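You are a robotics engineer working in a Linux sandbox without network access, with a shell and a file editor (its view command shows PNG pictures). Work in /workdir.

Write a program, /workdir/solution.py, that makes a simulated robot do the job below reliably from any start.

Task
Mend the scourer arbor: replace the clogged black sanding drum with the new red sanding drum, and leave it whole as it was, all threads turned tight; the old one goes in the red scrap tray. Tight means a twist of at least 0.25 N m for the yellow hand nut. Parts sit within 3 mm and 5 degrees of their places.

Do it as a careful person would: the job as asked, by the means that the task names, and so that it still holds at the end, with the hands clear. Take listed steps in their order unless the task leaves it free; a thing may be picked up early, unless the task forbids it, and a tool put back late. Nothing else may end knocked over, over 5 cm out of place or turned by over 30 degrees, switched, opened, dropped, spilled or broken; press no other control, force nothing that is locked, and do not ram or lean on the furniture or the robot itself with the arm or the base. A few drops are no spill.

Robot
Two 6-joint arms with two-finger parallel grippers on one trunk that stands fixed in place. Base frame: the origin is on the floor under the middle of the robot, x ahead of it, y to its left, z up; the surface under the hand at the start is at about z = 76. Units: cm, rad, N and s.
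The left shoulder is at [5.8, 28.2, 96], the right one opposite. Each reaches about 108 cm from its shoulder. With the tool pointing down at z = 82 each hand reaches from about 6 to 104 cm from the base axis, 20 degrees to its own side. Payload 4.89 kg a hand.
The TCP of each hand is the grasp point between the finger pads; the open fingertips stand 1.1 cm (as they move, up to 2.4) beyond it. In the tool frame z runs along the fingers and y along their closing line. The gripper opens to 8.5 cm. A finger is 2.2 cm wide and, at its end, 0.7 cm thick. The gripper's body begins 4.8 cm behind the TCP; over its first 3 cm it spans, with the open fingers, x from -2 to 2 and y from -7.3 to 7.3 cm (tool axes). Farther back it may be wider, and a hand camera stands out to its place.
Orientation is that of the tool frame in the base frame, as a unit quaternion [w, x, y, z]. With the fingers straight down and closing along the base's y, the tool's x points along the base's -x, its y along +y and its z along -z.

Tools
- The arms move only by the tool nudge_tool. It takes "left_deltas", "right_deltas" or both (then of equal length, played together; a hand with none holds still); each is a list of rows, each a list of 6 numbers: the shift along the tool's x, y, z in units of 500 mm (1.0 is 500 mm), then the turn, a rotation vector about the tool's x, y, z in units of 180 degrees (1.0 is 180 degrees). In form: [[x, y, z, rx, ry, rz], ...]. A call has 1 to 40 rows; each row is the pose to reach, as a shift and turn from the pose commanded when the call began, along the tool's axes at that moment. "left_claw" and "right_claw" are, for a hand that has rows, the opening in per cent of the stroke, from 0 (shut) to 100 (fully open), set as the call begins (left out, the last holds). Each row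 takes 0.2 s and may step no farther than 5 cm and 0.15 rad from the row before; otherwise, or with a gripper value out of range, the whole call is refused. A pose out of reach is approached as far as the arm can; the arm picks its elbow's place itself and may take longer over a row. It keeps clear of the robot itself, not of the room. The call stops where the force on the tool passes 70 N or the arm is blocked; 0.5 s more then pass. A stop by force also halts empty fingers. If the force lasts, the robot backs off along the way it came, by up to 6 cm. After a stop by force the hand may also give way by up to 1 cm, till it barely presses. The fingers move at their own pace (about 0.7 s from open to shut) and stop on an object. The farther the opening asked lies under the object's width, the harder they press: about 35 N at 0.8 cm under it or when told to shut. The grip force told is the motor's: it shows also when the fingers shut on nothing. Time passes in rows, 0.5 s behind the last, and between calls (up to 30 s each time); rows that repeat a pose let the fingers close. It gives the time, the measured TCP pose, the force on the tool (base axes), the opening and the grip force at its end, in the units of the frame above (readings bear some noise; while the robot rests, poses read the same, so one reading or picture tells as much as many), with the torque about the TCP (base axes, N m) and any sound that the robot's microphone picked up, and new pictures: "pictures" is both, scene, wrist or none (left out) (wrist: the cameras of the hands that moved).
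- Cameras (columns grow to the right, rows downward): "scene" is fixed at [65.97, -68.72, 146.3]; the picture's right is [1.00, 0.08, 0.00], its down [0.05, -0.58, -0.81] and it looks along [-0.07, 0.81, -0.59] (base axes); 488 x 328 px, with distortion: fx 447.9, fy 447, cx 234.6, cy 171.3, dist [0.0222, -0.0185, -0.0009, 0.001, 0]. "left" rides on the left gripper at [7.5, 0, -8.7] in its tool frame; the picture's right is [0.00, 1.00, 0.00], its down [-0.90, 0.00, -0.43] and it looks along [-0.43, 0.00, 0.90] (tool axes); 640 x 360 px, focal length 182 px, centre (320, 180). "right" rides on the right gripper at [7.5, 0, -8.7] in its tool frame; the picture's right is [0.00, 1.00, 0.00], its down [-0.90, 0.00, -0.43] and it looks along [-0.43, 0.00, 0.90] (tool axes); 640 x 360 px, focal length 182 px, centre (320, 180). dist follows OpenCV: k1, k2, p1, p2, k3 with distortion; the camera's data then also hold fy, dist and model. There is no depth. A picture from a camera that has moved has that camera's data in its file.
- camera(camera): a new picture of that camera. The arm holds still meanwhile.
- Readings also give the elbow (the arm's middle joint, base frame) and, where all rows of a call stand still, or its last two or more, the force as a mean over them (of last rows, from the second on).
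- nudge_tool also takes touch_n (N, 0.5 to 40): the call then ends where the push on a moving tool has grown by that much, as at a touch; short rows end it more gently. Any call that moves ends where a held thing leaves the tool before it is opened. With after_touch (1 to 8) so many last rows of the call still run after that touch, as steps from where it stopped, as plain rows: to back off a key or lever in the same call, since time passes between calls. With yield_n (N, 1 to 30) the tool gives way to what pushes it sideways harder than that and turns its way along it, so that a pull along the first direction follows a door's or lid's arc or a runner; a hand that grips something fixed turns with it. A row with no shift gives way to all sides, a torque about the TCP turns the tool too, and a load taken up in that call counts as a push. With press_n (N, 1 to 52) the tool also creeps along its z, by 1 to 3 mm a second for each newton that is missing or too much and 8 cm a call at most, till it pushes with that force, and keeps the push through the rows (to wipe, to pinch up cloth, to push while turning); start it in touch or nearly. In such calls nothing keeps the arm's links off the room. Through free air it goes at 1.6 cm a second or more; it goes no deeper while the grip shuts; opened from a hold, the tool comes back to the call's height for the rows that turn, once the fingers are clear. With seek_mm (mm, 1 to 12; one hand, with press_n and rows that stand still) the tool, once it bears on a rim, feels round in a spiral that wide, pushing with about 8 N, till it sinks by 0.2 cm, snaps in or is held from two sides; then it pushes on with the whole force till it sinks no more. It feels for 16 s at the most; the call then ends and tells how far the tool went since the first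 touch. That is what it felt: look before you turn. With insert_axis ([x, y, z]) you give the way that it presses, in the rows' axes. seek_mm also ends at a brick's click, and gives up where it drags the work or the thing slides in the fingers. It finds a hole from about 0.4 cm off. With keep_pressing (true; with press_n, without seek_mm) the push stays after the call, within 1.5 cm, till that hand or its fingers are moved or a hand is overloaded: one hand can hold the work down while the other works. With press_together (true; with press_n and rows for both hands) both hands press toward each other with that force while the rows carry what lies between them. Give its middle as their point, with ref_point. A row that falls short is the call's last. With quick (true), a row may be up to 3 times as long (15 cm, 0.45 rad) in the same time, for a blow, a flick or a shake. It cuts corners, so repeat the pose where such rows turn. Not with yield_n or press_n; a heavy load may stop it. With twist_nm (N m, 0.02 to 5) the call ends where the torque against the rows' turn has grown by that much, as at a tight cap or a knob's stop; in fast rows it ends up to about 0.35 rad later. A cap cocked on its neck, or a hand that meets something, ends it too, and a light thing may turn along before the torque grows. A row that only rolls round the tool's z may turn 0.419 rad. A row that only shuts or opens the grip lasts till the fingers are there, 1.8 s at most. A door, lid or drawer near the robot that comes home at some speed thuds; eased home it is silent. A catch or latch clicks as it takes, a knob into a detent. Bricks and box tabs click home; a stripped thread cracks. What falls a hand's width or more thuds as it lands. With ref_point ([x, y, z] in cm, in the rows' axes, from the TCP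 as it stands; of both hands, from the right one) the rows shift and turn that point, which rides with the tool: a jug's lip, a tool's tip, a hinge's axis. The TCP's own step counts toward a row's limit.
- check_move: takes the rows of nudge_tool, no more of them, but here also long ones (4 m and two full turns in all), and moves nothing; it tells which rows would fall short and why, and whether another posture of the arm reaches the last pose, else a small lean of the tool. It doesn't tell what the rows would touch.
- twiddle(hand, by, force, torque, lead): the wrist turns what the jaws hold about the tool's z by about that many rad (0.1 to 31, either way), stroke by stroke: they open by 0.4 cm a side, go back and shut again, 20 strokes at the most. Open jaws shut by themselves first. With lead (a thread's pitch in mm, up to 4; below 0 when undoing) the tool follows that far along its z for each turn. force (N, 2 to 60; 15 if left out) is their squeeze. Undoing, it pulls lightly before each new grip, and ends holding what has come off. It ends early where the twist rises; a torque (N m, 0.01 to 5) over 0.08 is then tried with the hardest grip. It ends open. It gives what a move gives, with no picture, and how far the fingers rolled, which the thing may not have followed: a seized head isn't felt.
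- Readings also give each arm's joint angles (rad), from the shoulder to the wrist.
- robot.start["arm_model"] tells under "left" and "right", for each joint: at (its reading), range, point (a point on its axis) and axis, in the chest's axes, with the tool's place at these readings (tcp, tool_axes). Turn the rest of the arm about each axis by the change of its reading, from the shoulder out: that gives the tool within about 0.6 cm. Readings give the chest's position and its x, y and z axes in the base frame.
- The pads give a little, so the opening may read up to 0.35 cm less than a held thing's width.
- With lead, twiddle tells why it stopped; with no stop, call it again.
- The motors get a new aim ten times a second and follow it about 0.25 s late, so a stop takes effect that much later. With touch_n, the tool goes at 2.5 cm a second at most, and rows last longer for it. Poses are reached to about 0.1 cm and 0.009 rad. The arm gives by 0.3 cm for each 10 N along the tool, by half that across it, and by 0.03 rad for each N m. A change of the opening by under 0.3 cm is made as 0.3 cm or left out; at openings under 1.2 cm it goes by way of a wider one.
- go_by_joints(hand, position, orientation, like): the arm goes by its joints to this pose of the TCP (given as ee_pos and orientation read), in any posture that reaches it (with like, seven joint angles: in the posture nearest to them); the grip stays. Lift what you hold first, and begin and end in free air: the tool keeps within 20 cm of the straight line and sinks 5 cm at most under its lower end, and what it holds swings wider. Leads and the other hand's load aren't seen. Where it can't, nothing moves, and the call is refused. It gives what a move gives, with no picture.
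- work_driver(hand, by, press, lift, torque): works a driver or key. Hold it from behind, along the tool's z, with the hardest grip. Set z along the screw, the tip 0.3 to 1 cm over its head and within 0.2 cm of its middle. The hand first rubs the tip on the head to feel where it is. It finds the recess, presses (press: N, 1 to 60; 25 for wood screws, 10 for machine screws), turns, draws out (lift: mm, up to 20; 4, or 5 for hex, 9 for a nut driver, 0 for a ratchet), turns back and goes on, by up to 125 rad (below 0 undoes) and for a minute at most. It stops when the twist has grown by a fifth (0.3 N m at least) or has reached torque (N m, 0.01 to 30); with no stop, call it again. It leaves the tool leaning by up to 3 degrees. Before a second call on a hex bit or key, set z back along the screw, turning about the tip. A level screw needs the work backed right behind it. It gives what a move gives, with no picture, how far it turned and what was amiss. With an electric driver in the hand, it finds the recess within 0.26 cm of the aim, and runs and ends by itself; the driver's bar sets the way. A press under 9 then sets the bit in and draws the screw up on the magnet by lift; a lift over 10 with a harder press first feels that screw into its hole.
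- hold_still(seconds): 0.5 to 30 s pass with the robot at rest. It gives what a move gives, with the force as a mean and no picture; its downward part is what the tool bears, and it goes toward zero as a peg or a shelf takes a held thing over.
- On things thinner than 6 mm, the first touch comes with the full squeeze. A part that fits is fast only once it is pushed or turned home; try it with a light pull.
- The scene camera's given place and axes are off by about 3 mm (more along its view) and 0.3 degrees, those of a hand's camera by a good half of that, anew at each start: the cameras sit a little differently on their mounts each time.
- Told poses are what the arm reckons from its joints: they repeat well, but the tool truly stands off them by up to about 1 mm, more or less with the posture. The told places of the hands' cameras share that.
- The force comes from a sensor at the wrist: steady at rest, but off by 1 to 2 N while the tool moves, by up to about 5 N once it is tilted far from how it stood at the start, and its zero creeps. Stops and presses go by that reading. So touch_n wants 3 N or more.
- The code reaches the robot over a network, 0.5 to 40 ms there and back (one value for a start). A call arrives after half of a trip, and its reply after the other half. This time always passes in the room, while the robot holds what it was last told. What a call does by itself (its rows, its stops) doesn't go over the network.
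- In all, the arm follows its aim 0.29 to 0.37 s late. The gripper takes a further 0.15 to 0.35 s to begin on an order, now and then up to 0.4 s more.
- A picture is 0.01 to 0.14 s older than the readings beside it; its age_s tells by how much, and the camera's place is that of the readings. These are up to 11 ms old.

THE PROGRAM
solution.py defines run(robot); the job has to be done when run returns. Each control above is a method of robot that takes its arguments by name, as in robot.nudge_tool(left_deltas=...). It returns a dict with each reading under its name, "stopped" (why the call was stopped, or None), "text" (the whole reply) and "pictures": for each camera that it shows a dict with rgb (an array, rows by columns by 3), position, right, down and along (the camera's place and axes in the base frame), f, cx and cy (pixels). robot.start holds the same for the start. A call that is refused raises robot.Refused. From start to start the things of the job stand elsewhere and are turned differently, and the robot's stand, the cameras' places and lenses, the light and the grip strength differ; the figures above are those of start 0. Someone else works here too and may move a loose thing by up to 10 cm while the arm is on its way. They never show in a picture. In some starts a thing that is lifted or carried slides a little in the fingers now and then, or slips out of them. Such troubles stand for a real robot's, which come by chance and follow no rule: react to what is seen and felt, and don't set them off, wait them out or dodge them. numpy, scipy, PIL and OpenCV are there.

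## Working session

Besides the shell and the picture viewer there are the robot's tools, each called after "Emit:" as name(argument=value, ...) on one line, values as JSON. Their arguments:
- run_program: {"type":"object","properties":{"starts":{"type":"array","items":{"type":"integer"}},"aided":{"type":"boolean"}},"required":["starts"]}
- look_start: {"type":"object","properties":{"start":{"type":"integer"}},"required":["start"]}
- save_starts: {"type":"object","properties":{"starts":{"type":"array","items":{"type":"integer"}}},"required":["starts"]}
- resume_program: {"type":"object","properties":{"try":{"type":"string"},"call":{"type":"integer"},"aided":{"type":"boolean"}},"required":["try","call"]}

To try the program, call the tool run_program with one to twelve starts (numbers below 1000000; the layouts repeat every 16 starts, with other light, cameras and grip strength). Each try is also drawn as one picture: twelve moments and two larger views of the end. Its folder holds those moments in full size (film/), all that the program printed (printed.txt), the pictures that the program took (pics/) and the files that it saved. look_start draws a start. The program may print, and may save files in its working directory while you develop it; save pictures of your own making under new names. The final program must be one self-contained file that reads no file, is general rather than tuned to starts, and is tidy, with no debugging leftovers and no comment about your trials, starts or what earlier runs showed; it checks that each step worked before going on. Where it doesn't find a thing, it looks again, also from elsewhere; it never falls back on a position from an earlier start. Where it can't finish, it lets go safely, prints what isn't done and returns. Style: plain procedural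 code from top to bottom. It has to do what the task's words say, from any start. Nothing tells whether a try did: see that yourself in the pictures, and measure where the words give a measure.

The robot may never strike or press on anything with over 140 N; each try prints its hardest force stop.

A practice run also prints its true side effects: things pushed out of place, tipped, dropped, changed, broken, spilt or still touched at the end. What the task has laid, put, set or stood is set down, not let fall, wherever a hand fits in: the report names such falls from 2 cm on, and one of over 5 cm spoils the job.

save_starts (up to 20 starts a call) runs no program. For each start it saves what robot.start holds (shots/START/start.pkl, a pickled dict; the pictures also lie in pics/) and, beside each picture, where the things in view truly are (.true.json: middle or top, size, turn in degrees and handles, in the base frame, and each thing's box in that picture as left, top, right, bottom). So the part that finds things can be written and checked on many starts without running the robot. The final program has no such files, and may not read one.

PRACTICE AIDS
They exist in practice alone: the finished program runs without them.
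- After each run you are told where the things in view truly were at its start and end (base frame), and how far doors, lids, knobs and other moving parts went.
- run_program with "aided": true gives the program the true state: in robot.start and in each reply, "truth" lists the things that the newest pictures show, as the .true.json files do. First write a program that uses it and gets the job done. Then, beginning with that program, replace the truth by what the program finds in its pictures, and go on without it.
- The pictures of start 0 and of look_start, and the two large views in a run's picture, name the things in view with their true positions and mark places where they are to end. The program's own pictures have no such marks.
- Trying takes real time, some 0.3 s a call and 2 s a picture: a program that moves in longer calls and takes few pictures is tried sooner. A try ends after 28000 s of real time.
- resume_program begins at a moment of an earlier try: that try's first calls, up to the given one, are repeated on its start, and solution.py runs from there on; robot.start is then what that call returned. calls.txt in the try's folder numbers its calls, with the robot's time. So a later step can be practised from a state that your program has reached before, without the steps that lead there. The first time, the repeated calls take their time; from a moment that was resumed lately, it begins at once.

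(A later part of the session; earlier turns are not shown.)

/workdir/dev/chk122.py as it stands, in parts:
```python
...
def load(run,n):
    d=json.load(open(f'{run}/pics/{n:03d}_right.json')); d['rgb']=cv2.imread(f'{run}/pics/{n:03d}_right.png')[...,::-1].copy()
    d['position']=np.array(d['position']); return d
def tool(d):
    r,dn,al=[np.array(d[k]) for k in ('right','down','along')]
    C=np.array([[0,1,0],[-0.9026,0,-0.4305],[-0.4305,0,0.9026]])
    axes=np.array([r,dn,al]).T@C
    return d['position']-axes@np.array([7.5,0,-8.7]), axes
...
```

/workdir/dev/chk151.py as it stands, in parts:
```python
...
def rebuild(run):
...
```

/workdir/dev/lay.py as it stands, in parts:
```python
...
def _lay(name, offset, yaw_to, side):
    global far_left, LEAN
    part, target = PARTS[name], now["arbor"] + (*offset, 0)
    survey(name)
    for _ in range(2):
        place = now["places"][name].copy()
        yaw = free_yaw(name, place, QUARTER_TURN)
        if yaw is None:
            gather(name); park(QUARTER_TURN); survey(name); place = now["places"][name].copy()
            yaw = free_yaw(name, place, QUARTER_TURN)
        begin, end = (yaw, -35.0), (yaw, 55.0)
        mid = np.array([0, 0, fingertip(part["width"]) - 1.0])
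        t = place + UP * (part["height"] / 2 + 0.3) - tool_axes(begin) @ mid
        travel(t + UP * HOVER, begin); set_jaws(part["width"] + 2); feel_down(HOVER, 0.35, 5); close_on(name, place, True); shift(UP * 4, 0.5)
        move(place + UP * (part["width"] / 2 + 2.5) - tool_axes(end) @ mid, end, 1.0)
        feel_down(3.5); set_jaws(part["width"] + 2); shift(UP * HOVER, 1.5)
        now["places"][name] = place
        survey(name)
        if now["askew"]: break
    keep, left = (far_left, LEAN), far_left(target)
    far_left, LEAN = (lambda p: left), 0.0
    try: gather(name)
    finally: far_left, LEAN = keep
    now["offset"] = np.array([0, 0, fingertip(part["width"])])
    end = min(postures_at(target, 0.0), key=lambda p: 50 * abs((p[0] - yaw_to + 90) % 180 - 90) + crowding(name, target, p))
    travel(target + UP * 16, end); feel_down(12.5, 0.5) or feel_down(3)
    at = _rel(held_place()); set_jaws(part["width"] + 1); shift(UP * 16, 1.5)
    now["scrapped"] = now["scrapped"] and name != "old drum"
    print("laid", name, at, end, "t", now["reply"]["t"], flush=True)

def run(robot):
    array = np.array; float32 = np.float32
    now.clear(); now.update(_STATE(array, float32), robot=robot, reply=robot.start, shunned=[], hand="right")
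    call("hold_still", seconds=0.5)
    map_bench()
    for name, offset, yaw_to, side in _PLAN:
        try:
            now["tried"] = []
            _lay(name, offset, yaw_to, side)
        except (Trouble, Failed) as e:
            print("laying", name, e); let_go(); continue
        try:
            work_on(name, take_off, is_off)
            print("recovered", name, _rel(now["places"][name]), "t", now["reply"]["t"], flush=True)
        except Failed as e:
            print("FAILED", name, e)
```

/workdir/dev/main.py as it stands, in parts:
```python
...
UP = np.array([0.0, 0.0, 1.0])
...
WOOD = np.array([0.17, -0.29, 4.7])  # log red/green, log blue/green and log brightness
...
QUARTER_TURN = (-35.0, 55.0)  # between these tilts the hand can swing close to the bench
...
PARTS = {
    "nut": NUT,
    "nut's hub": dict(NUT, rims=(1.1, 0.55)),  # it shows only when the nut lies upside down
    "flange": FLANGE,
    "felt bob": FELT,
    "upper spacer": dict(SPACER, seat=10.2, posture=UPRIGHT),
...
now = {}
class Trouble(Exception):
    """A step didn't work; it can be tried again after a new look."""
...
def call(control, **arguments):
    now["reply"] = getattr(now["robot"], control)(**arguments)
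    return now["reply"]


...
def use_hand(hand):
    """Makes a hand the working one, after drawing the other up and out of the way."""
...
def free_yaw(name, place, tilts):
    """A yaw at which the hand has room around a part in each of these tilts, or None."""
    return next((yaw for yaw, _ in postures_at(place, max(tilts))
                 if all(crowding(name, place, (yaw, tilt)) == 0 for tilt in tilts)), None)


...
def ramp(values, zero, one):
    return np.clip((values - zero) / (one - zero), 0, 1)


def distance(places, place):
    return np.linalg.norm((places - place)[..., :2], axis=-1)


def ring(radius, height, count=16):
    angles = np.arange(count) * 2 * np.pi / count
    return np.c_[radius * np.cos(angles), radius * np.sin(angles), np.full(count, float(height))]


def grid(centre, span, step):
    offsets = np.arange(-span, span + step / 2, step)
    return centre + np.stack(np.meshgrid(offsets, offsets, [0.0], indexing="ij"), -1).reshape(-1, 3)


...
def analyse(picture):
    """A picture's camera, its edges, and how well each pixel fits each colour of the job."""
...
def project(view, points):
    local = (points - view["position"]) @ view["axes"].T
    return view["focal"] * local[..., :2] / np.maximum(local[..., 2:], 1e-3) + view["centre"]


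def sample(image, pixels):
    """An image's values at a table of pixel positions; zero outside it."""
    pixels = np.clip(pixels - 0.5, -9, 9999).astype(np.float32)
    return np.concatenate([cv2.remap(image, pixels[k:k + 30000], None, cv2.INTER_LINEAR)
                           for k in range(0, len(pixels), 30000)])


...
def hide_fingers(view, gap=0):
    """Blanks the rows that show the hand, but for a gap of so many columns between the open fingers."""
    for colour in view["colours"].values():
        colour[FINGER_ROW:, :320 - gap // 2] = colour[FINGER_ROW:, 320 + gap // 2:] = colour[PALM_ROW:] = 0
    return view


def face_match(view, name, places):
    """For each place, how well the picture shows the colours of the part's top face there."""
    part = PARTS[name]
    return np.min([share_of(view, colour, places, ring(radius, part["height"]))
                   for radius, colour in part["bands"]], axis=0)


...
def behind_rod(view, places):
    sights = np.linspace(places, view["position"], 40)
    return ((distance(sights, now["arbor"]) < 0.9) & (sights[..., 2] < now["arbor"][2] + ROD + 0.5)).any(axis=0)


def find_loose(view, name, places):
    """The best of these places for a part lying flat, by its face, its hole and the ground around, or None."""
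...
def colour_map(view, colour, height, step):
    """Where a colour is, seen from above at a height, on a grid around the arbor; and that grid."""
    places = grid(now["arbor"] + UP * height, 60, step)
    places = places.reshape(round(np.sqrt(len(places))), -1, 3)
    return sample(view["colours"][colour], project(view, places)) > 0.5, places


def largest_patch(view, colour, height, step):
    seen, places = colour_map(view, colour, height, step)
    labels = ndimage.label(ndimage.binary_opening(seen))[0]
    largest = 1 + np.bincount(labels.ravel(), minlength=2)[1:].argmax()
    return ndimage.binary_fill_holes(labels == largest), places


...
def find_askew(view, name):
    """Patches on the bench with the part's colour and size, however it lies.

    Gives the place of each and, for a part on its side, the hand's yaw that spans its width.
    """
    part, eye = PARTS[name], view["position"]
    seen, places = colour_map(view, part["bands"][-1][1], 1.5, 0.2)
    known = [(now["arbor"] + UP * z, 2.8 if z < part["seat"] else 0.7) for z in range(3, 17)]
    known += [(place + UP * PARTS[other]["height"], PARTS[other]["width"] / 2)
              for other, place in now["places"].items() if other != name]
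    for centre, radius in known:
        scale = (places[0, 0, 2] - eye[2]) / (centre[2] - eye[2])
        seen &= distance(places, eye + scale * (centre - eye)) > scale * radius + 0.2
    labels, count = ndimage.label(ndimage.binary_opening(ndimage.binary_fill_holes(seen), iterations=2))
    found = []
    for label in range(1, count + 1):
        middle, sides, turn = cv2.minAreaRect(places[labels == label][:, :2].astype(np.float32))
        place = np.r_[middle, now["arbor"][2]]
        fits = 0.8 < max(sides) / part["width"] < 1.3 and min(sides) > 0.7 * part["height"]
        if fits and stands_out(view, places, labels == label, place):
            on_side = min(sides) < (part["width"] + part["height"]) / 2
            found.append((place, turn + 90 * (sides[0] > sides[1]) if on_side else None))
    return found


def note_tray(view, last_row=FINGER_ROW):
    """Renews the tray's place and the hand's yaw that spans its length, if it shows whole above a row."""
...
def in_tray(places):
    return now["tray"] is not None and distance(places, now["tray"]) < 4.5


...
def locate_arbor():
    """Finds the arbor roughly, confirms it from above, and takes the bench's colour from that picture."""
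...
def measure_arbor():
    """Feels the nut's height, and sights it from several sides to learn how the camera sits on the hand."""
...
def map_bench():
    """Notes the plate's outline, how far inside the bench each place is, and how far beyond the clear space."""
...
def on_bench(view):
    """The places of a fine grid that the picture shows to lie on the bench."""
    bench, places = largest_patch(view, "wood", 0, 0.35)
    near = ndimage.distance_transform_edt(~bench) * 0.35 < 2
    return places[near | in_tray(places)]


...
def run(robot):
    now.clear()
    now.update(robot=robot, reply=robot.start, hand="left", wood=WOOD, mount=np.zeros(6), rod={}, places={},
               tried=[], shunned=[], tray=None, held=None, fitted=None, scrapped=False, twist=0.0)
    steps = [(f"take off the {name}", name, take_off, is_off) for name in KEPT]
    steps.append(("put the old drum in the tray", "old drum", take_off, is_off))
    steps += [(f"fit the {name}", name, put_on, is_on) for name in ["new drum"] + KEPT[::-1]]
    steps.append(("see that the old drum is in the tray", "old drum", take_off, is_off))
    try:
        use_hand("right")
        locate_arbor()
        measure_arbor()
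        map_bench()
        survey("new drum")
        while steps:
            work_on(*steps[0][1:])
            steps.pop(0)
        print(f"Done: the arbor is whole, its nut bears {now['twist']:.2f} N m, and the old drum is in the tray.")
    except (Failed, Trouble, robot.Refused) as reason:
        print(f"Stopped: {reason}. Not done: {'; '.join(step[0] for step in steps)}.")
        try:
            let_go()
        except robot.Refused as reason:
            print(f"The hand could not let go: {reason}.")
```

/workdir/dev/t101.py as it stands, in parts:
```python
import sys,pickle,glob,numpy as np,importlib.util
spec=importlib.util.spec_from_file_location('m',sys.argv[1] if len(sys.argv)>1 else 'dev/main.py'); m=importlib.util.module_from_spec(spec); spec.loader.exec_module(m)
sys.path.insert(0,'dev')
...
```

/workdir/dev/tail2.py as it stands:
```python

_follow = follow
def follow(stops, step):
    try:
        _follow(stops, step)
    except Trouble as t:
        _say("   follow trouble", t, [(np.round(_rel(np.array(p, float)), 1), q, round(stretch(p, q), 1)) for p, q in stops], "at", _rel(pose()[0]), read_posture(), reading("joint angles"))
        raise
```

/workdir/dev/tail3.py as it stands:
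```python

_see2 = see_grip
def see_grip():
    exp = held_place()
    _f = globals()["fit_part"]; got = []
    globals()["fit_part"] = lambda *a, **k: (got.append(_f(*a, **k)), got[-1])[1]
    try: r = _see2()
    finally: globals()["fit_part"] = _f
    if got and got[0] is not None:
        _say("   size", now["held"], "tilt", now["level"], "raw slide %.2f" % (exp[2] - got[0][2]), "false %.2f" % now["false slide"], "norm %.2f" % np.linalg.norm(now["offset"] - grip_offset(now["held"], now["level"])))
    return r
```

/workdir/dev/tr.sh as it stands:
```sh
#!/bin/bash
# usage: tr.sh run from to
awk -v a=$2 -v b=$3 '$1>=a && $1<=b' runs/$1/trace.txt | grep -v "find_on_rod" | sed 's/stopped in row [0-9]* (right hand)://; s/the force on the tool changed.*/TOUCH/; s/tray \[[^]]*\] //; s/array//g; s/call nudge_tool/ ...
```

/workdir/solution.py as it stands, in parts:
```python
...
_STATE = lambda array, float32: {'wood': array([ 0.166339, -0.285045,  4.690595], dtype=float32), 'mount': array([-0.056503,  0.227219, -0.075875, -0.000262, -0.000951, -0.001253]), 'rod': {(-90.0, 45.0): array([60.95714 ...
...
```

View /workdir/pics/s45.png

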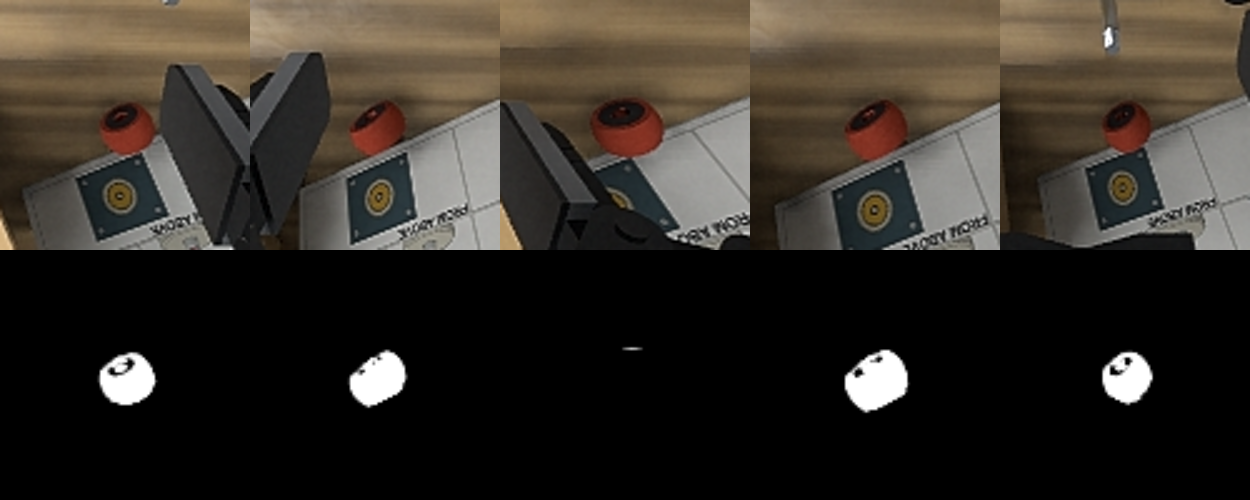

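```bash
cd /workdir && python3 - <<'E'
s=open('dev/main.py').read()
old='''        fits = 0.8 < max(sides) / part["width"] < 1.3 and min(sides) > 0.7 * part["height"]
'''
new='''        drawn_out = np.linalg.norm(eye - place) / (eye - place)[2]  # by being seen aslant
        fits = 0.8 < max(sides) / part["width"] < 0.3 + drawn_out and min(sides) > 0.7 * part["height"]
'''
assert old in s
open('dev/main.py','w').write(s.replace(old,new))
E
python3 dev/chk45.py 045_start151 "new drum" 21,3 43 44 45 46 47 | grep -v "^    "
cat > dev/fp_far5.py <<'E'
# traced runs: what does the new find_askew report that v9 did not?
import sys, glob, pickle, numpy as np, collections
from multiprocessing import Pool
sys.path.insert(0,'dev'); import main as M, main_v9 as O
from chk122 import load, tool
from chk151 import rebuild
def one(run):
    try: ns=rebuild(run)
    except Exception: return []
    M.note_tray(M.hide_fingers(M.analyse(load(run,ns[12])))); O.now.update(M.now); out=[]; done=[]
    for n in ns[12:]:
        d=load(run,n); tcp,axes=tool(d); rel=tcp-M.now['arbor']
        if rel[2]<22 or axes[2,2]>-0.98: continue
        key=np.r_[rel,axes[:,1]*10]
        if any(np.linalg.norm(key-k)<2 for k in done) and n!=ns[-1]: continue
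        done.append(key); v=M.hide_fingers(M.analyse(d),gap=124)
        for name in ['nut','flange','felt bob','upper spacer','blue drum','old drum','new drum']:
            new=M.find_askew(v,name)
            old=O.find_askew(v,name) if new else []
            for p,yaw in new:
                if not any(M.distance(p,q)<0.1 for q,_ in old):
                    out.append((run,n,name,(p-M.now['arbor'])[:2].round(0),bool(M.in_tray(p)),M.project(v,p+M.UP*1.5)))
    return out
if __name__=='__main__':
    import cv2
    runs=sorted(glob.glob('runs/04[12]_start*'))+sorted(glob.glob('runs/03[67]_start*'))
    with Pool(2) as P: R=sum(P.map(one,runs),[])
    print(collections.Counter((r[2],r[4]) for r in R))
    ims=[]; count=collections.Counter()
    for r in R:
        count[r[2],r[4]]+=1
        if count[r[2],r[4]]>(2 if r[4] else 12): continue
        im=load(r[0],r[1])['rgb']; q=r[5].astype(int); x0,y0=np.clip(q-(40,40),0,(560,280))
        c=cv2.resize(im[y0:y0+80,x0:x0+80],(130,130)); cv2.circle(c,tuple(int(x) for x in (q-(x0,y0))*130/80),18,(0,255,0),1); cv2.putText(c,f'{r[2]}',(2,12),0,0.45,(0,255,0),1); cv2.putText(c,f'{r[3]}',(2,126),0,0.4,(0,255,0),1); ims.append(c)
    while len(ims)%10: ims.append(ims[0]*0)
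    cv2.imwrite('pics/fp.png',np.vstack([np.hstack(ims[i:i+10]) for i in range(0,len(ims),10)])[...,::-1])
E
timeout 570 python3 dev/fp_far5.py
```

```text
43 []
44 [(array([22.85,  2.85]), None)]
45 []
46 [(array([22.56,  3.11]), None)]
47 [(array([23.1,  3.4]), None)]
Counter({('old drum', True): 53, ('flange', True): 52, ('nut', False): 45, ('new drum', False): 5, ('upper spacer', False): 2})
```

View /workdir/pics/fp.png

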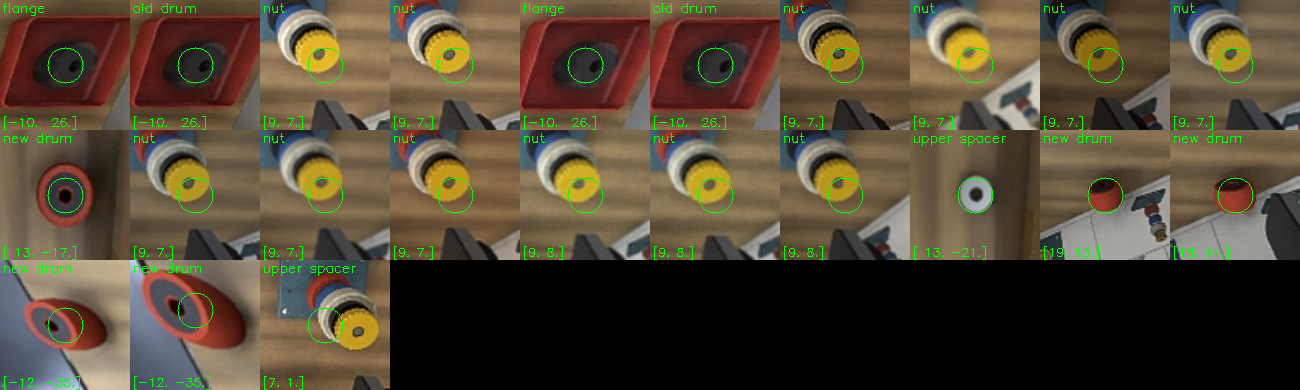

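```bash
cd /workdir && cat > dev/chk_fl.py <<'E'
import sys, pickle, glob, numpy as np
sys.path.insert(0,'dev'); import main as M
hits=n=0
for p in sorted(glob.glob('runs/04[345]_start151/p*.pkl')):
    d=pickle.load(open(p,'rb')); M.now.clear(); M.now.update(d['now'])
    if 'old drum' not in M.now['places'] or M.now['hand']!='right' or M.now['held'] or d['tcp'][0][2]<100: continue
    v=M.hide_fingers(M.analyse(d),gap=124); n+=1
    hits+=any(M.distance(q,M.now['tray'])<9 for q,_ in M.find_askew(v,'flange'))
print(n,hits)
E
python3 dev/chk_fl.py; python3 - <<'E'
s=open('/workdir/dev/main.py').read()
old='''    known += [(place + UP * PARTS[other]["height"], PARTS[other]["width"] / 2)
              for other, place in now["places"].items() if other != name]
'''
new='''    known += [(place + UP * z, PARTS[other]["width"] / 2) for other, place in now["places"].items()
              if other != name for z in np.linspace(0, PARTS[other]["height"], 3)]
'''
assert old in s
open('/workdir/dev/main.py','w').write(s.replace(old,new))
s=open('/workdir/dev/lay.py').read()
s=s.replace('''            yaw = free_yaw(name, place, QUARTER_TURN)
        begin''','''            yaw = free_yaw(name, place, QUARTER_TURN)
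            if yaw is None: raise Trouble("harness: no yaw")
        begin''')
s=s.replace('''    now.clear(); now.update(_STATE(array, float32), robot=robot, reply=robot.start, shunned=[], hand="right")
    call("hold_still", seconds=0.5)
    map_bench()
''','''    now.clear()
    if _STATE is None:
        now.update(robot=robot, reply=robot.start, hand="left", wood=WOOD, mount=np.zeros(6), rod={}, places={},
                   tried=[], shunned=[], tray=None, held=None, fitted=None, scrapped=False, twist=0.0)
        use_hand("right"); locate_arbor(); measure_arbor()
    else:
        now.update(_STATE(array, float32), robot=robot, reply=robot.start, shunned=[], hand="right")
        call("hold_still", seconds=0.5)
    map_bench()
''')
s=s.replace('''            print("FAILED", name, e)''','''            print("FAILED", name, e); return''')
open('/workdir/dev/lay.py','w').write(s)
E
python3 dev/chk_fl.py
(cat dev/main.py dev/tail.py dev/tail2.py dev/tail3.py dev/lay.py; echo '
_STATE = None
_PLAN = [("new drum",(14.5,-20),0,1),("new drum",(17,13),27,1),("new drum",(21,3),27,1)]') > solution.py && python3 -c "import ast;ast.parse(open('solution.py').read())"; python3 - <<'E'
import pickle
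A=pickle.load(open('/workdir/dev/fp_far_A.pkl','rb'))
print({k[-3:]:tuple(v[:2].round(0).astype(int).tolist()) for k,v in A.items() if '041' in k or '042' in k})
E
```

```text
{'132': (71, 4), '133': (76, -1), '134': (61, -1), '135': (60, 4), '136': (65, 4), '137': (61, -1), '138': (66, -1), '139': (56, -1), '140': (69, 4), '141': (56, -1), '142': (46, -1), '143': (61, -1), '144': (61, -1), '145': (76, 4), '146': (66, -1), '147': (56, -1), '148': (71, 4), '149': (76, -1), '150': (61, -1), '151': (61, 4), '152': (66, 4), '153': (61, -1), '154': (66, -1), '155': (56, -1)}Traceback (most recent call last):
  File "/workdir/dev/chk_fl.py", line 8, in <module>
    hits+=any(M.distance(q,M.now['tray'])<9 for q,_ in M.find_askew(v,'flange'))
                                                       ~~~~~~~~~~~~^^^^^^^^^^^^
  File "/workdir/dev/main.py", line 547, in find_askew
    if fits and stands_out(view, places, labels == label, place):
                ~~~~~~~~~~^^^^^^^^^^^^^^^^^^^^^^^^^^^^^^^^^^^^^^
  File "/workdir/dev/main.py", line 520, in stands_out
    if now["inland"][cells_of(place)] > 2:
       ~~~^^^^^^^^^^
KeyError: 'inland'
Traceback (most recent call last):
  File "/workdir/dev/chk_fl.py", line 8, in <module>
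    hits+=any(M.distance(q,M.now['tray'])<9 for q,_ in M.find_askew(v,'flange'))
                                                       ~~~~~~~~~~~~^^^^^^^^^^^^
  File "/workdir/dev/main.py", line 547, in find_askew
    if fits and stands_out(view, places, labels == label, place):
                ~~~~~~~~~~^^^^^^^^^^^^^^^^^^^^^^^^^^^^^^^^^^^^^^
  File "/workdir/dev/main.py", line 520, in stands_out
    if now["inland"][cells_of(place)] > 2:
       ~~~^^^^^^^^^^
KeyError: 'inland'
```

Emit:
run_program(starts=[151,136,132], aided=true)

```text
start 151: the program ran to its end; ended at 619 s after 263 calls; force stops 0; side effects: none; picture: runs/046_start151/film.png
truly, at the start (base frame, cm): new red sanding drum middle [47.8, -12.1, 77.5], turned -144.0 degrees; arbor spacer middle [61.0, 4.0, 83.2], turned -90.0 degrees; blue sanding drum middle [61.0, 4.0, 85.0], turned -90.0 degrees; felt bob middle [61.0, 4.0, 88.4], turned -90.0 degrees; arbor flange middle [61.0, 4.0, 89.9], turned -90.0 degrees; yellow hand nut middle [61.0, 4.0, 91.3], turned -90.0 degrees; clogged black sanding drum middle [61.0, 4.0, 81.1], turned -90.0 degrees; red scrap tray top [51.0, 29.0, 76.4], turned -90.0 degrees; red scrap tray middle [51.0, 29.0, 77.5], turned -90.0 degrees; low carton front flap middle [81.2, -21.0, 81.9], turned to -60.0 degrees (shut 0.0, open 150.0); low carton left flap middle [91.5, -6.5, 91.4], turned to 110.0 degrees (shut 0.0, open 150.0)
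truly, at the end (base frame, cm): new red sanding drum middle [57.1, -8.5, 77.5], turned -71.0 degrees; arbor spacer middle [61.0, 4.0, 83.2], turned -90.0 degrees; blue sanding drum middle [61.0, 4.0, 85.0], turned -90.0 degrees; felt bob middle [61.0, 4.0, 88.4], turned -90.0 degrees; arbor flange middle [61.0, 4.0, 89.9], turned -90.0 degrees; yellow hand nut middle [61.0, 4.0, 91.3], turned -90.0 degrees; clogged black sanding drum middle [61.0, 4.0, 81.1], turned -90.0 degrees; red scrap tray top [51.0, 29.0, 76.4], turned -90.0 degrees; low carton left flap middle [91.5, -6.5, 91.4], turned to 110.0 degrees (shut 0.0, open 150.0); low carton front flap middle [81.2, -21.0, 81.9], turned to -60.0 degrees (shut 0.0, open 150.0)
truly, parts that move: low carton front flap turns from 0 (shut) to 150 (open) degrees: -60 at the start, -60 to -60 on the way, -60 at the end; low carton left flap turns from 0 (shut) to 150 (open) degrees: 110 at the start, 110 to 110 on the way, 110 at the end; low carton right flap turns from 0 (shut) to 150 (open) degrees: 176 at the start, 176 to 176 on the way, 176 at the end; low carton back flap turns from 0 (shut) to 150 (open) degrees: 125 at the start, 125 to 125 on the way, 125 at the end
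laying new drum the fingers did not close on it
laid new drum [16.98 13.09  0.23] (30.0, 0.0) t 172.6
recovered new drum [ -2.55 -14.72   0.  ] t 260.8
laid new drum [20.95  2.91  0.23] (30.0, 0.0) t 396.3
The new drum: the fingers did not close on it. Looking again.
The new drum: the fingers did not close on it. Looking again.
recovered new drum [ -3.65 -12.4    0.  ] t 618.5

start 136: the program ran to its end; ended at 510 s after 242 calls; force stops 0; side effects: none; picture: runs/046_start136/film.png
truly, at the start (base frame, cm): new red sanding drum middle [60.2, -5.8, 77.5], turned -180.0 degrees; blue sanding drum middle [66.0, 4.0, 85.0], turned -90.0 degrees; felt bob middle [66.0, 4.0, 88.4], turned -90.0 degrees; arbor flange middle [66.0, 4.0, 89.9], turned -90.0 degrees; yellow hand nut middle [66.0, 4.0, 91.3], turned -90.0 degrees; clogged black sanding drum middle [66.0, 4.0, 81.1], turned -90.0 degrees; red scrap tray top [56.0, 29.0, 76.4], turned -90.0 degrees; red scrap tray middle [56.0, 29.0, 77.5], turned -90.0 degrees
truly, at the end (base frame, cm): new red sanding drum middle [83.7, 5.5, 77.5], turned 105.0 degrees; blue sanding drum middle [66.0, 4.0, 85.0], turned -90.0 degrees; felt bob middle [66.0, 4.0, 88.4], turned -90.0 degrees; arbor flange middle [66.0, 4.0, 89.9], turned -90.0 degrees; yellow hand nut middle [66.0, 4.0, 91.3], turned -90.0 degrees; clogged black sanding drum middle [66.0, 4.0, 81.1], turned -90.0 degrees; red scrap tray top [56.0, 29.0, 76.4], turned -90.0 degrees; red scrap tray middle [56.0, 29.0, 77.5], turned -90.0 degrees
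truly, parts that move: low carton left flap turns from 0 (shut) to 150 (open) degrees: 110 at the start, 110 to 110 on the way, 110 at the end; low carton front flap turns from 0 (shut) to 150 (open) degrees: -60 at the start, -60 to -60 on the way, -60 at the end; low carton right flap turns from 0 (shut) to 150 (open) degrees: 176 at the start, 176 to 176 on the way, 176 at the end; low carton back flap turns from 0 (shut) to 150 (open) degrees: 125 at the start, 125 to 125 on the way, 125 at the end
laying new drum harness: no yaw
laid new drum [16.97 13.03  8.53] (30.0, 0.0) t 214.7
recovered new drum [ -7.5  -14.15   0.  ] t 354.1
laid new drum [20.93  2.97  1.37] (30.0, 0.0) t 489.7
FAILED new drum the new drum was not found

start 132: the program ran to its end; ended at 565 s after 248 calls; force stops 0; side effects: none; picture: runs/046_start132/film.png
truly, at the start (base frame, cm): new red sanding drum middle [71.3, -18.3, 77.5], turned -179.0 degrees; blue sanding drum middle [71.0, 4.0, 85.0], turned -90.0 degrees; felt bob middle [71.0, 4.0, 88.4], turned -90.0 degrees; arbor flange middle [71.0, 4.0, 89.9], turned -90.0 degrees; yellow hand nut middle [71.0, 4.0, 91.3], turned -90.0 degrees; clogged black sanding drum middle [71.0, 4.0, 81.1], turned -90.0 degrees; red scrap tray top [61.0, 29.0, 76.4], turned -90.0 degrees; red scrap tray middle [61.0, 29.0, 77.5], turned -90.0 degrees
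truly, at the end (base frame, cm): new red sanding drum middle [61.1, -7.0, 77.5], turned 15.0 degrees; blue sanding drum middle [71.0, 4.0, 85.0], turned -90.0 degrees; felt bob middle [71.0, 4.0, 88.4], turned -90.0 degrees; arbor flange middle [71.0, 4.0, 89.9], turned -90.0 degrees; yellow hand nut middle [71.0, 4.0, 91.3], turned -90.0 degrees; clogged black sanding drum middle [71.0, 4.0, 81.1], turned -90.0 degrees; red scrap tray top [61.0, 29.0, 76.4], turned -90.0 degrees; low carton left flap middle [101.5, -6.5, 91.4], turned to 110.0 degrees (shut 0.0, open 150.0); low carton front flap middle [91.2, -21.0, 81.9], turned to -60.0 degrees (shut 0.0, open 150.0)
truly, parts that move: low carton left flap turns from 0 (shut) to 150 (open) degrees: 110 at the start, 110 to 110 on the way, 110 at the end; low carton front flap turns from 0 (shut) to 150 (open) degrees: -60 at the start, -60 to -60 on the way, -60 at the end; low carton right flap turns from 0 (shut) to 150 (open) degrees: 176 at the start, 176 to 176 on the way, 176 at the end; low carton back flap turns from 0 (shut) to 150 (open) degrees: 125 at the start, 125 to 125 on the way, 125 at the end
laying new drum harness: no yaw
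laid new drum [17.04 12.92  0.32] (30.0, 0.0) t 241.6
The new drum: the fingers did not close on it. Looking again.
The new drum: the hand met something on the way down. Looking again.
recovered new drum [ -3.3 -18.7   0. ] t 518.4
laying new drum harness: no yaw
```

```bash
cd /workdir && L=$(bash dev/tr.sh 046_start136 489 520 | awk '$2=="look"{print $3}' | head -5); python3 dev/chk45.py 046_start136 "new drum" 17.7,1.5 $L; bash dev/tr.sh 046_start132 242 520 150 | grep -v "fit_part\|size\|survey\|feel_down\|look\|take_off\|-> ()\|right_claw.*8.5" | head -44; sed -i "s/if 'old drum' not in/if 'inland' not in M.now or 'old drum' not in/" dev/chk_fl.py; python3 dev/chk_fl.py
```

```text
52 []
     [17.85  1.55] [6.79 5.8 ] wood 0.81 False
53 []
     [17.9  1.4] [5.8  7.21] wood 0.84 False
54 []
     [16.93  1.67] [4.81 6.91] wood 0.59 False
     [18.65  2.65] [0.99 1.13] wood 0.00 False
55 []
     [17.8  1.4] [5.6 6.8] wood 1.00 False
56 [(array([18.3,  1.6]), None)]
     [18.3  1.6] [7.4 5.6] wood 0.64 True
 242 == use_hand right
 266 find_askew (view new drum) -> (([18.5 13.1 0. ] None))
 266 find_askew (view new drum) -> (([18.24 13.32 0. ] None))
 266 == gather (new drum)
 273 find_askew (view new drum) -> (([18.05 12.95 0. ] None))
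 273 == use_hand left
 286 ['left_claw'] [10.18 12.96 23.38] F [-1.38, -0.98, 0.97] Tz 0.05 w 8.08 g 0.1 
 296 ['touch_n'] [17.73 12.94 5.81] F [-1.2, -1.0, 0.5] Tz 0.03 w 8.08 g 0.1 stopped in row 8 (left hand): TOUCH
 300 ['left_claw'] [17.74 12.96 6.72] F [-0.93, -0.92, 0.08] Tz 0.02 w 4.55 g 0.0 
 302 ['left_claw'] [17.74 12.95 6.72] F [-0.93, -0.91, 0.12] Tz 0.02 w 4.55 g 0.0 
 304 ['left_claw'] [17.74 12.96 6.71] F [-0.95, -0.94, 0.12] Tz 0.03 w 7.17 g 0.0 
 304 == let_go ()
 307 == use_hand right
 331 find_askew (view new drum) -> (([18.5 13.1 0. ] None))
 331 find_askew (view new drum) -> (([18.2 13.4 0. ] None))
 331 == gather (new drum)
 340 find_askew (view new drum) -> (([18.05 13.04 0. ] None))
 340 == use_hand left
 352 ['left_claw'] [ 8.56 22.69 19.61] F [-1.37, -0.77, 1.6] Tz 0.09 w 8.08 g 0.1 
 361 ['touch_n'] [17.43 13.8 7.05] F [-0.7, -0.9, 1.5] Tz 0.05 w 8.08 g 0.1 stopped in row 38 (left hand): TOUCH
 363 == let_go ()
 366 == use_hand right
 391 find_askew (view new drum) -> (([18.6 13. 0. ] None))
 391 find_askew (view new drum) -> (([18.22 13.36 0. ] None))
 391 == gather (new drum)
 398 find_askew (view new drum) -> (([18.13 13.02 0. ] None))
 398 == use_hand left
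 410 ['left_claw'] [10.11 12.66 23.54] F [-1.62, -0.42, 0.94] Tz 0.0 w 8.08 g 0.1 
 423 ['touch_n'] [17.64 12.65 3.3 ] F [-2.3, -1.5, 1.5] Tz 0.08 w 8.08 g 0.2 stopped in row 19 (left hand): TOUCH
 426 ['left_claw'] [17.65 12.65 4.36] F [-1.59, -0.41, 1.93] Tz 0.02 w 5.08 g 24.5 
 432 parking_spot (new drum {-25.0}) -> ([ -3. -15. 0.] 0.00)
 432 == set_down ([ -3. -15. 0.] (0.00 -25.00) 1.60 0.90)
 437 grip False off-nominal [ 0.17 -0. -0.1 ] at [ -3.04 -15. 4.52] [(([ -3.96, -15.02, 4.15]), 99)]
 440 ['touch_n'] [ -3.47 -14.95 4.36] F [-1.2, -0.9, 1.6] Tz 0.04 w 5.08 g 24.8 stopped in row 10 (left hand): TOUCH
 441 parking_spot (new drum {-25.0}) -> ([ -9. -12. 0.] 0.00)
 441 == set_down ([ -9. -12. 0.] (0.00 -25.00) 1.60 2.00)
 443 grip False off-nominal [ 0.17 -0. -0.1 ] at [ -9.07 -11.99 4.52] [(([ -9.96, -12.02, 4.15]), 98)]
 446 ['touch_n'] [ -9.48 -12.05 4.36] F [-1.2, -0.5, 1.8] Tz 0.03 w 5.08 g 24.3 stopped in row 10 (left hand): TOUCH
 448 ['left_claw'] [ -9.48 -12.05 4.37] F [-1.27, -0.71, 0.96] Tz 0.04 w 7.28 g 0.0 
 450 == use_hand right
 474 find_askew (view new drum) -> (([-10.04 -12.22 0. ] 26.57))
 474 find_askew (view new drum) -> (([ -9.97 -13.21 0. ] 16.93))
 474 find_askew (view new drum) -> (([-10.34 -11.72 0. ] 28.61))
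 474 find_askew (view new drum) -> (([-10.2 -12.8 0. ] None))
82 0
```

View /workdir/pics/s45.png

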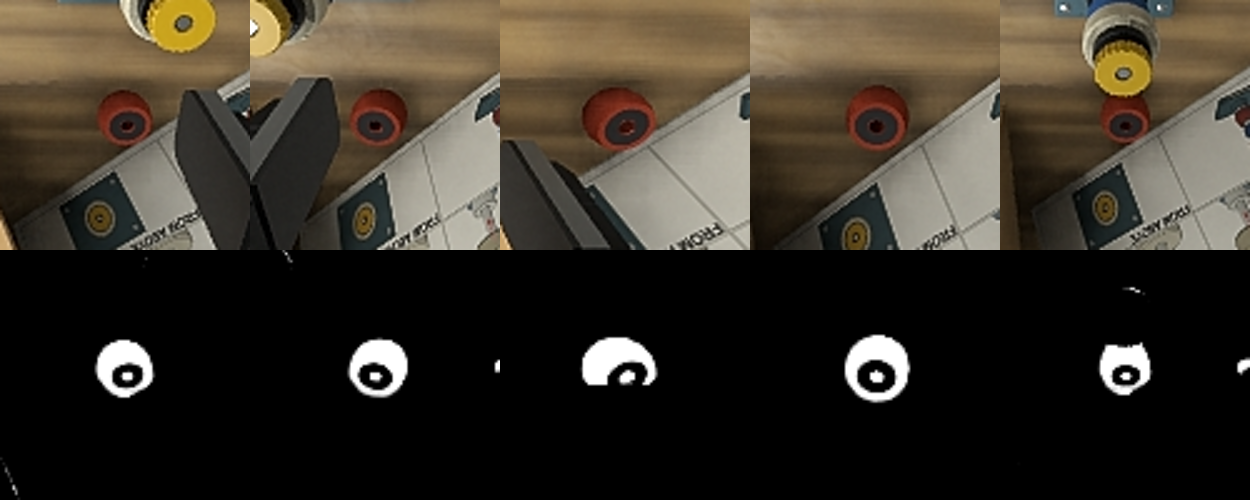

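```bash
cd /workdir && cat > dev/chk46.py <<'E'
import sys, pickle, numpy as np, cv2
sys.path.insert(0,'dev'); import main as M
from main import *
np.set_printoptions(precision=2, suppress=True, linewidth=200)
name='new drum'; part=PARTS[name]
for n in range(52,57):
    d=pickle.load(open(f'runs/046_start136/p{n:03d}.pkl','rb')); now.clear(); now.update(d['now']); T=now['arbor']+(17.7,1.5,0)
    view=hide_fingers(analyse(d),gap=124); places=grid(T,0.5,0.1); places=places[[face_match(view,name,places).argmax()]]
    on_ring=lambda colour,radius,height=3.0: sample(view["colours"][colour], project(view, places[:, None] + ring(radius, height)))
    band=on_ring('tint',2.25); own=band.mean(axis=1,keepdims=True)
    darker=np.sort(on_ring("light",1.1),axis=1)[:,2]-on_ring("light",0.15).mean(axis=1)
    outline=ramp(np.linalg.norm(on_ring("tint",3.4)-own,axis=2),0.08,0.2).mean(axis=1)
    ground=np.max([on_ring('wood',3.4,h).T for h in (0,3)],axis=0).mean(axis=0)
    seen,pl=colour_map(view,'red',1.5,0.2); labels=ndimage.label(ndimage.binary_opening(ndimage.binary_fill_holes(seen),iterations=2))[0]
    patch=labels==labels[distance(pl,T)<2].max(); around=ndimage.binary_dilation(patch,iterations=4)&~ndimage.binary_dilation(patch,iterations=2)
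    inner,outer=(sample(view['colours']['tint'],project(view,pl[a][:,None])) for a in (patch,around))
    print(n,'face',face_match(view,name,places),'darker',darker,'outline',outline,'ground',ground,'uneven',np.linalg.norm(band-own,axis=2).mean(axis=1),'rod',behind_rod(view,places+UP*3),'onbench',(distance(on_bench(view),T)<0.4).any(),
      'contrast %.2f'%np.median(np.linalg.norm(outer-np.median(inner,axis=0),axis=2)),'whole',outer.any(axis=2).all())
E
python3 dev/chk46.py
```

```text
52 face [1.] darker [0.86] outline [1.] ground [0.77] uneven [0.22] rod [False] onbench False contrast 0.56 whole True
53 face [1.] darker [1.3] outline [1.] ground [0.93] uneven [0.24] rod [False] onbench False contrast 0.54 whole False
54 face [0.69] darker [0.39] outline [1.] ground [0.67] uneven [1.8] rod [False] onbench False contrast 0.99 whole False
55 face [1.] darker [1.41] outline [1.] ground [0.97] uneven [0.21] rod [False] onbench False contrast 0.51 whole True
56 face [0.99] darker [0.68] outline [0.99] ground [0.54] uneven [0.3] rod [False] onbench False contrast 0.60 whole True
```

```bash
cd /workdir && cat > dev/chk47.py <<'E'
import sys, pickle, numpy as np, cv2
sys.path.insert(0,'dev'); import main as M
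from main import *
ims=[]
for n in (52,55):
    d=pickle.load(open(f'runs/046_start136/p{n:03d}.pkl','rb')); now.clear(); now.update(d['now']); T=now['arbor']+(17.7,1.5,0)
    view=hide_fingers(analyse(d),gap=124)
    seen,pl=colour_map(view,'wood',0,0.35); bench=largest_patch(view,'wood',0,0.35)[0]
    m=np.dstack([seen,bench,distance(pl,T)<0.8]).astype(np.uint8)*255
    ims.append(np.hstack([d['rgb'][40:280,130:530],cv2.resize(m[110:260,50:300],(400,240),interpolation=0)]))
cv2.imwrite('pics/s45.png',np.vstack(ims)[...,::-1])
E
python3 dev/chk47.py
```

```text
(no output)
```

View /workdir/pics/s45.png

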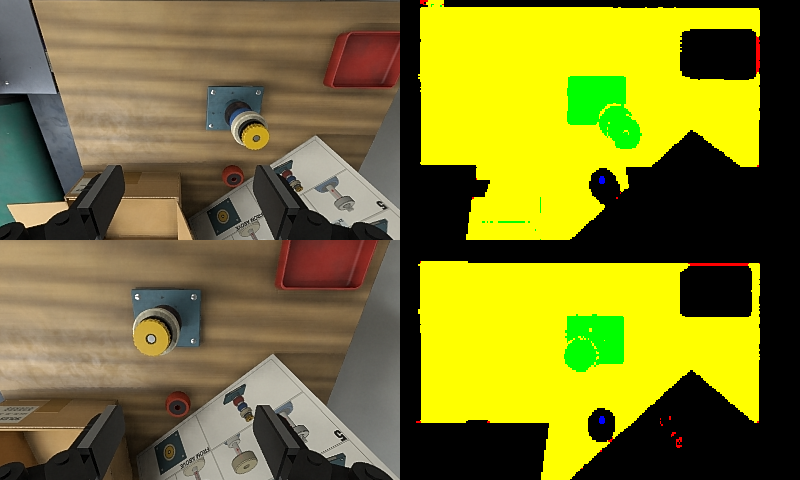

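```bash
cd /workdir && python3 - <<'E'
s=open('/workdir/dev/main.py').read()
old='''    near = ndimage.distance_transform_edt(~bench) * 0.35 < 2
'''
new='''    near = ndimage.distance_transform_edt(~bench) * 0.35 < 3.3  # a part itself hides the wood this far
'''
assert old in s
open('/workdir/dev/main.py','w').write(s.replace(old,new))
E
cat > dev/fp_loose.py <<'E'
import sys, glob, numpy as np, collections, time
from multiprocessing import Pool
sys.path.insert(0,'dev'); import main as M, main_v9 as O
from chk122 import load, tool
from chk151 import rebuild
def one(run):
    try: ns=rebuild(run)
    except Exception: return [],0
    M.note_tray(M.hide_fingers(M.analyse(load(run,ns[12])))); O.now.update(M.now); out=[]; done=[]; k=0
    for i,n in enumerate(ns[12:]):
        d=load(run,n); tcp,axes=tool(d); rel=tcp-M.now['arbor']
        if rel[2]<26 or axes[2,2]>-0.98 or axes[1,1]<0.98: continue
        if any(np.linalg.norm(rel-q)<2 for q in done) and i%25: continue
        done.append(rel); v=M.hide_fingers(M.analyse(d),gap=124); k+=1
        a,b=M.on_bench(v),O.on_bench(v)
        old={tuple(p) for p in b.round(3)}; extra=np.array([p for p in a if tuple(p.round(3)) not in old])
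        for name in ['nut','flange','felt bob','upper spacer','blue drum','old drum','new drum']:
            p=M.find_loose(v,name,extra)
            if p is not None: out.append((run,n,name,(p-M.now['arbor'])[:2].round(0),O.find_loose(v,name,b) is not None,M.project(v,p+M.UP*1.5)))
    return out,k
if __name__=='__main__':
    import cv2
    runs=sorted(glob.glob('runs/04[12]_start*'))+sorted(glob.glob('runs/03[67]_start*'))
    with Pool(2) as P: Q=P.map(one,runs)
    R=sum((q[0] for q in Q),[]); print(sum(q[1] for q in Q),'views',collections.Counter((r[2],r[4]) for r in R))
    ims=[]; count=collections.Counter()
    for r in R:
        count[r[2]]+=1
        if count[r[2]]>10: continue
        im=load(r[0],r[1])['rgb']; q=r[5].astype(int); x0,y0=np.clip(q-(40,40),0,(560,280))
        c=cv2.resize(im[y0:y0+80,x0:x0+80],(130,130)); cv2.circle(c,tuple(int(x) for x in (q-(x0,y0))*130/80),18,(0,255,0),1); cv2.putText(c,f'{r[2]}',(2,12),0,0.45,(0,255,0),1); cv2.putText(c,f'{r[3]}',(2,126),0,0.4,(0,255,0),1); ims.append(c)
    ims=ims or [np.zeros((130,130,3),np.uint8)]
    while len(ims)%10: ims.append(ims[0]*0)
    cv2.imwrite('pics/fp.png',np.vstack([np.hstack(ims[i:i+10]) for i in range(0,len(ims),10)])[...,::-1])
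E
python3 - <<'E'
import sys,pickle,numpy as np
sys.path.insert(0,'/workdir/dev'); from main import *
for n in range(52,57):
    d=pickle.load(open(f'/workdir/runs/046_start136/p{n:03d}.pkl','rb')); now.clear(); now.update(d['now'])
    v=hide_fingers(analyse(d),gap=124); p=find_loose(v,'new drum',on_bench(v)); print(n,None if p is None else (p-now['arbor']).round(1))
E
timeout 560 python3 dev/fp_loose.py
```

```text
52 [17.4  1.3  0. ]
53 [17.7  1.3  0. ]
54 None
55 [17.4  1.6  0. ]
56 None
84 views Counter({('new drum', False): 5, ('flange', True): 1, ('blue drum', False): 1})
```

View /workdir/pics/fp.png

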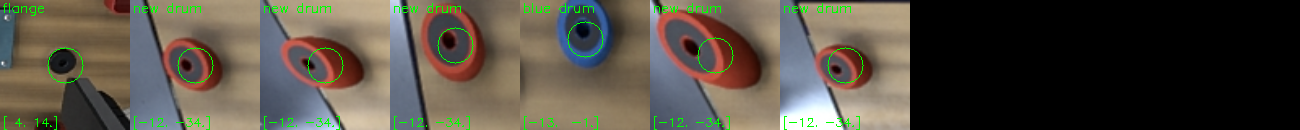

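```bash
cd /workdir && cp dev/main.py dev/main_v10.py && cp dev/main.py solution.py && diff dev/main_v9.py solution.py; awk 'length>120' solution.py; python3 -m pyflakes solution.py 2>&1 | head; python3 - <<'E'
import sys,glob,numpy as np,cv2
sys.path.insert(0,'dev'); import main as M
from chk122 import load
from chk151 import rebuild
run='runs/042_start146'; ns=rebuild(run); ims=[]
for n in (ns[12],ns[-1]):
    d=load(run,n); q=M.project(M.analyse(d),M.now['arbor']+M.UP*14).astype(int)
    ims.append(cv2.resize(d['rgb'][q[1]-35:q[1]+35,q[0]-35:q[0]+35],None,fx=4,fy=4,interpolation=cv2.INTER_CUBIC))
cv2.imwrite('pics/s146.png',np.hstack(ims)[...,::-1])
E
```

```text
514,515c514,515
< def contrast(view, places, patch):
<     """How much a patch of a grid of places differs in tint from what lies around it."""
---
> def stands_out(view, places, patch, place):
>     """Whether a patch of a grid of places differs from what lies around it as a thing on the bench does."""
517,518c517,524
<     inner, outer = (sample(view["colours"]["tint"], project(view, places[area][:, None])) for area in (patch, around))
<     return np.median(np.linalg.norm(outer - np.median(inner, axis=0), axis=2))
---
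>     pixels = [project(view, places[area][:, None]) for area in (patch, around)]
>     inner, outer = (sample(view["colours"]["tint"], area) for area in pixels)
>     contrast = np.median(np.linalg.norm(outer - np.median(inner, axis=0), axis=2))
>     if now["inland"][cells_of(place)] > 2:
>         return contrast > 0.25
>     # At the tray and behind the mapped bench it has to be vivid and whole, as print and tape can look alike.
>     behind = 10 < place[0] - now["arbor"][0] < 28 and sample(view["colours"]["wood"], pixels[1]).mean() > 0.45
>     return (behind or distance(place, now["tray"]) < TRAY_RADIUS + 3) and contrast > 0.6 and outer.any(axis=2).all()
529,530c535,536
<     known += [(place + UP * PARTS[other]["height"], PARTS[other]["width"] / 2)
<               for other, place in now["places"].items() if other != name]
---
>     known += [(place + UP * z, PARTS[other]["width"] / 2) for other, place in now["places"].items()
>               if other != name for z in np.linspace(0, PARTS[other]["height"], 3)]
539,540c545,547
<         fits = 0.8 < max(sides) / part["width"] < 1.3 and min(sides) > 0.7 * part["height"]
<         if fits and now["inland"][cells_of(place)] > 2 and contrast(view, places, labels == label) > 0.25:
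---
>         drawn_out = np.linalg.norm(eye - place) / (eye - place)[2]  # by being seen aslant
>         fits = 0.8 < max(sides) / part["width"] < 0.3 + drawn_out and min(sides) > 0.7 * part["height"]
>         if fits and stands_out(view, places, labels == label, place):
661c668
<     near = ndimage.distance_transform_edt(~bench) * 0.35 < 2
---
>     near = ndimage.distance_transform_edt(~bench) * 0.35 < 3.3  # a part itself hides the wood this far
835,836c842,843
<     if on_side:
<         now["level"] = SLANTED[1]
---
>     if on_side:  # set down aslant, it tips onto its face
>         now["level"], now["offset"] = SLANTED[1], grip_offset(name, SLANTED[1])
python3.13: No module named pyflakes
```

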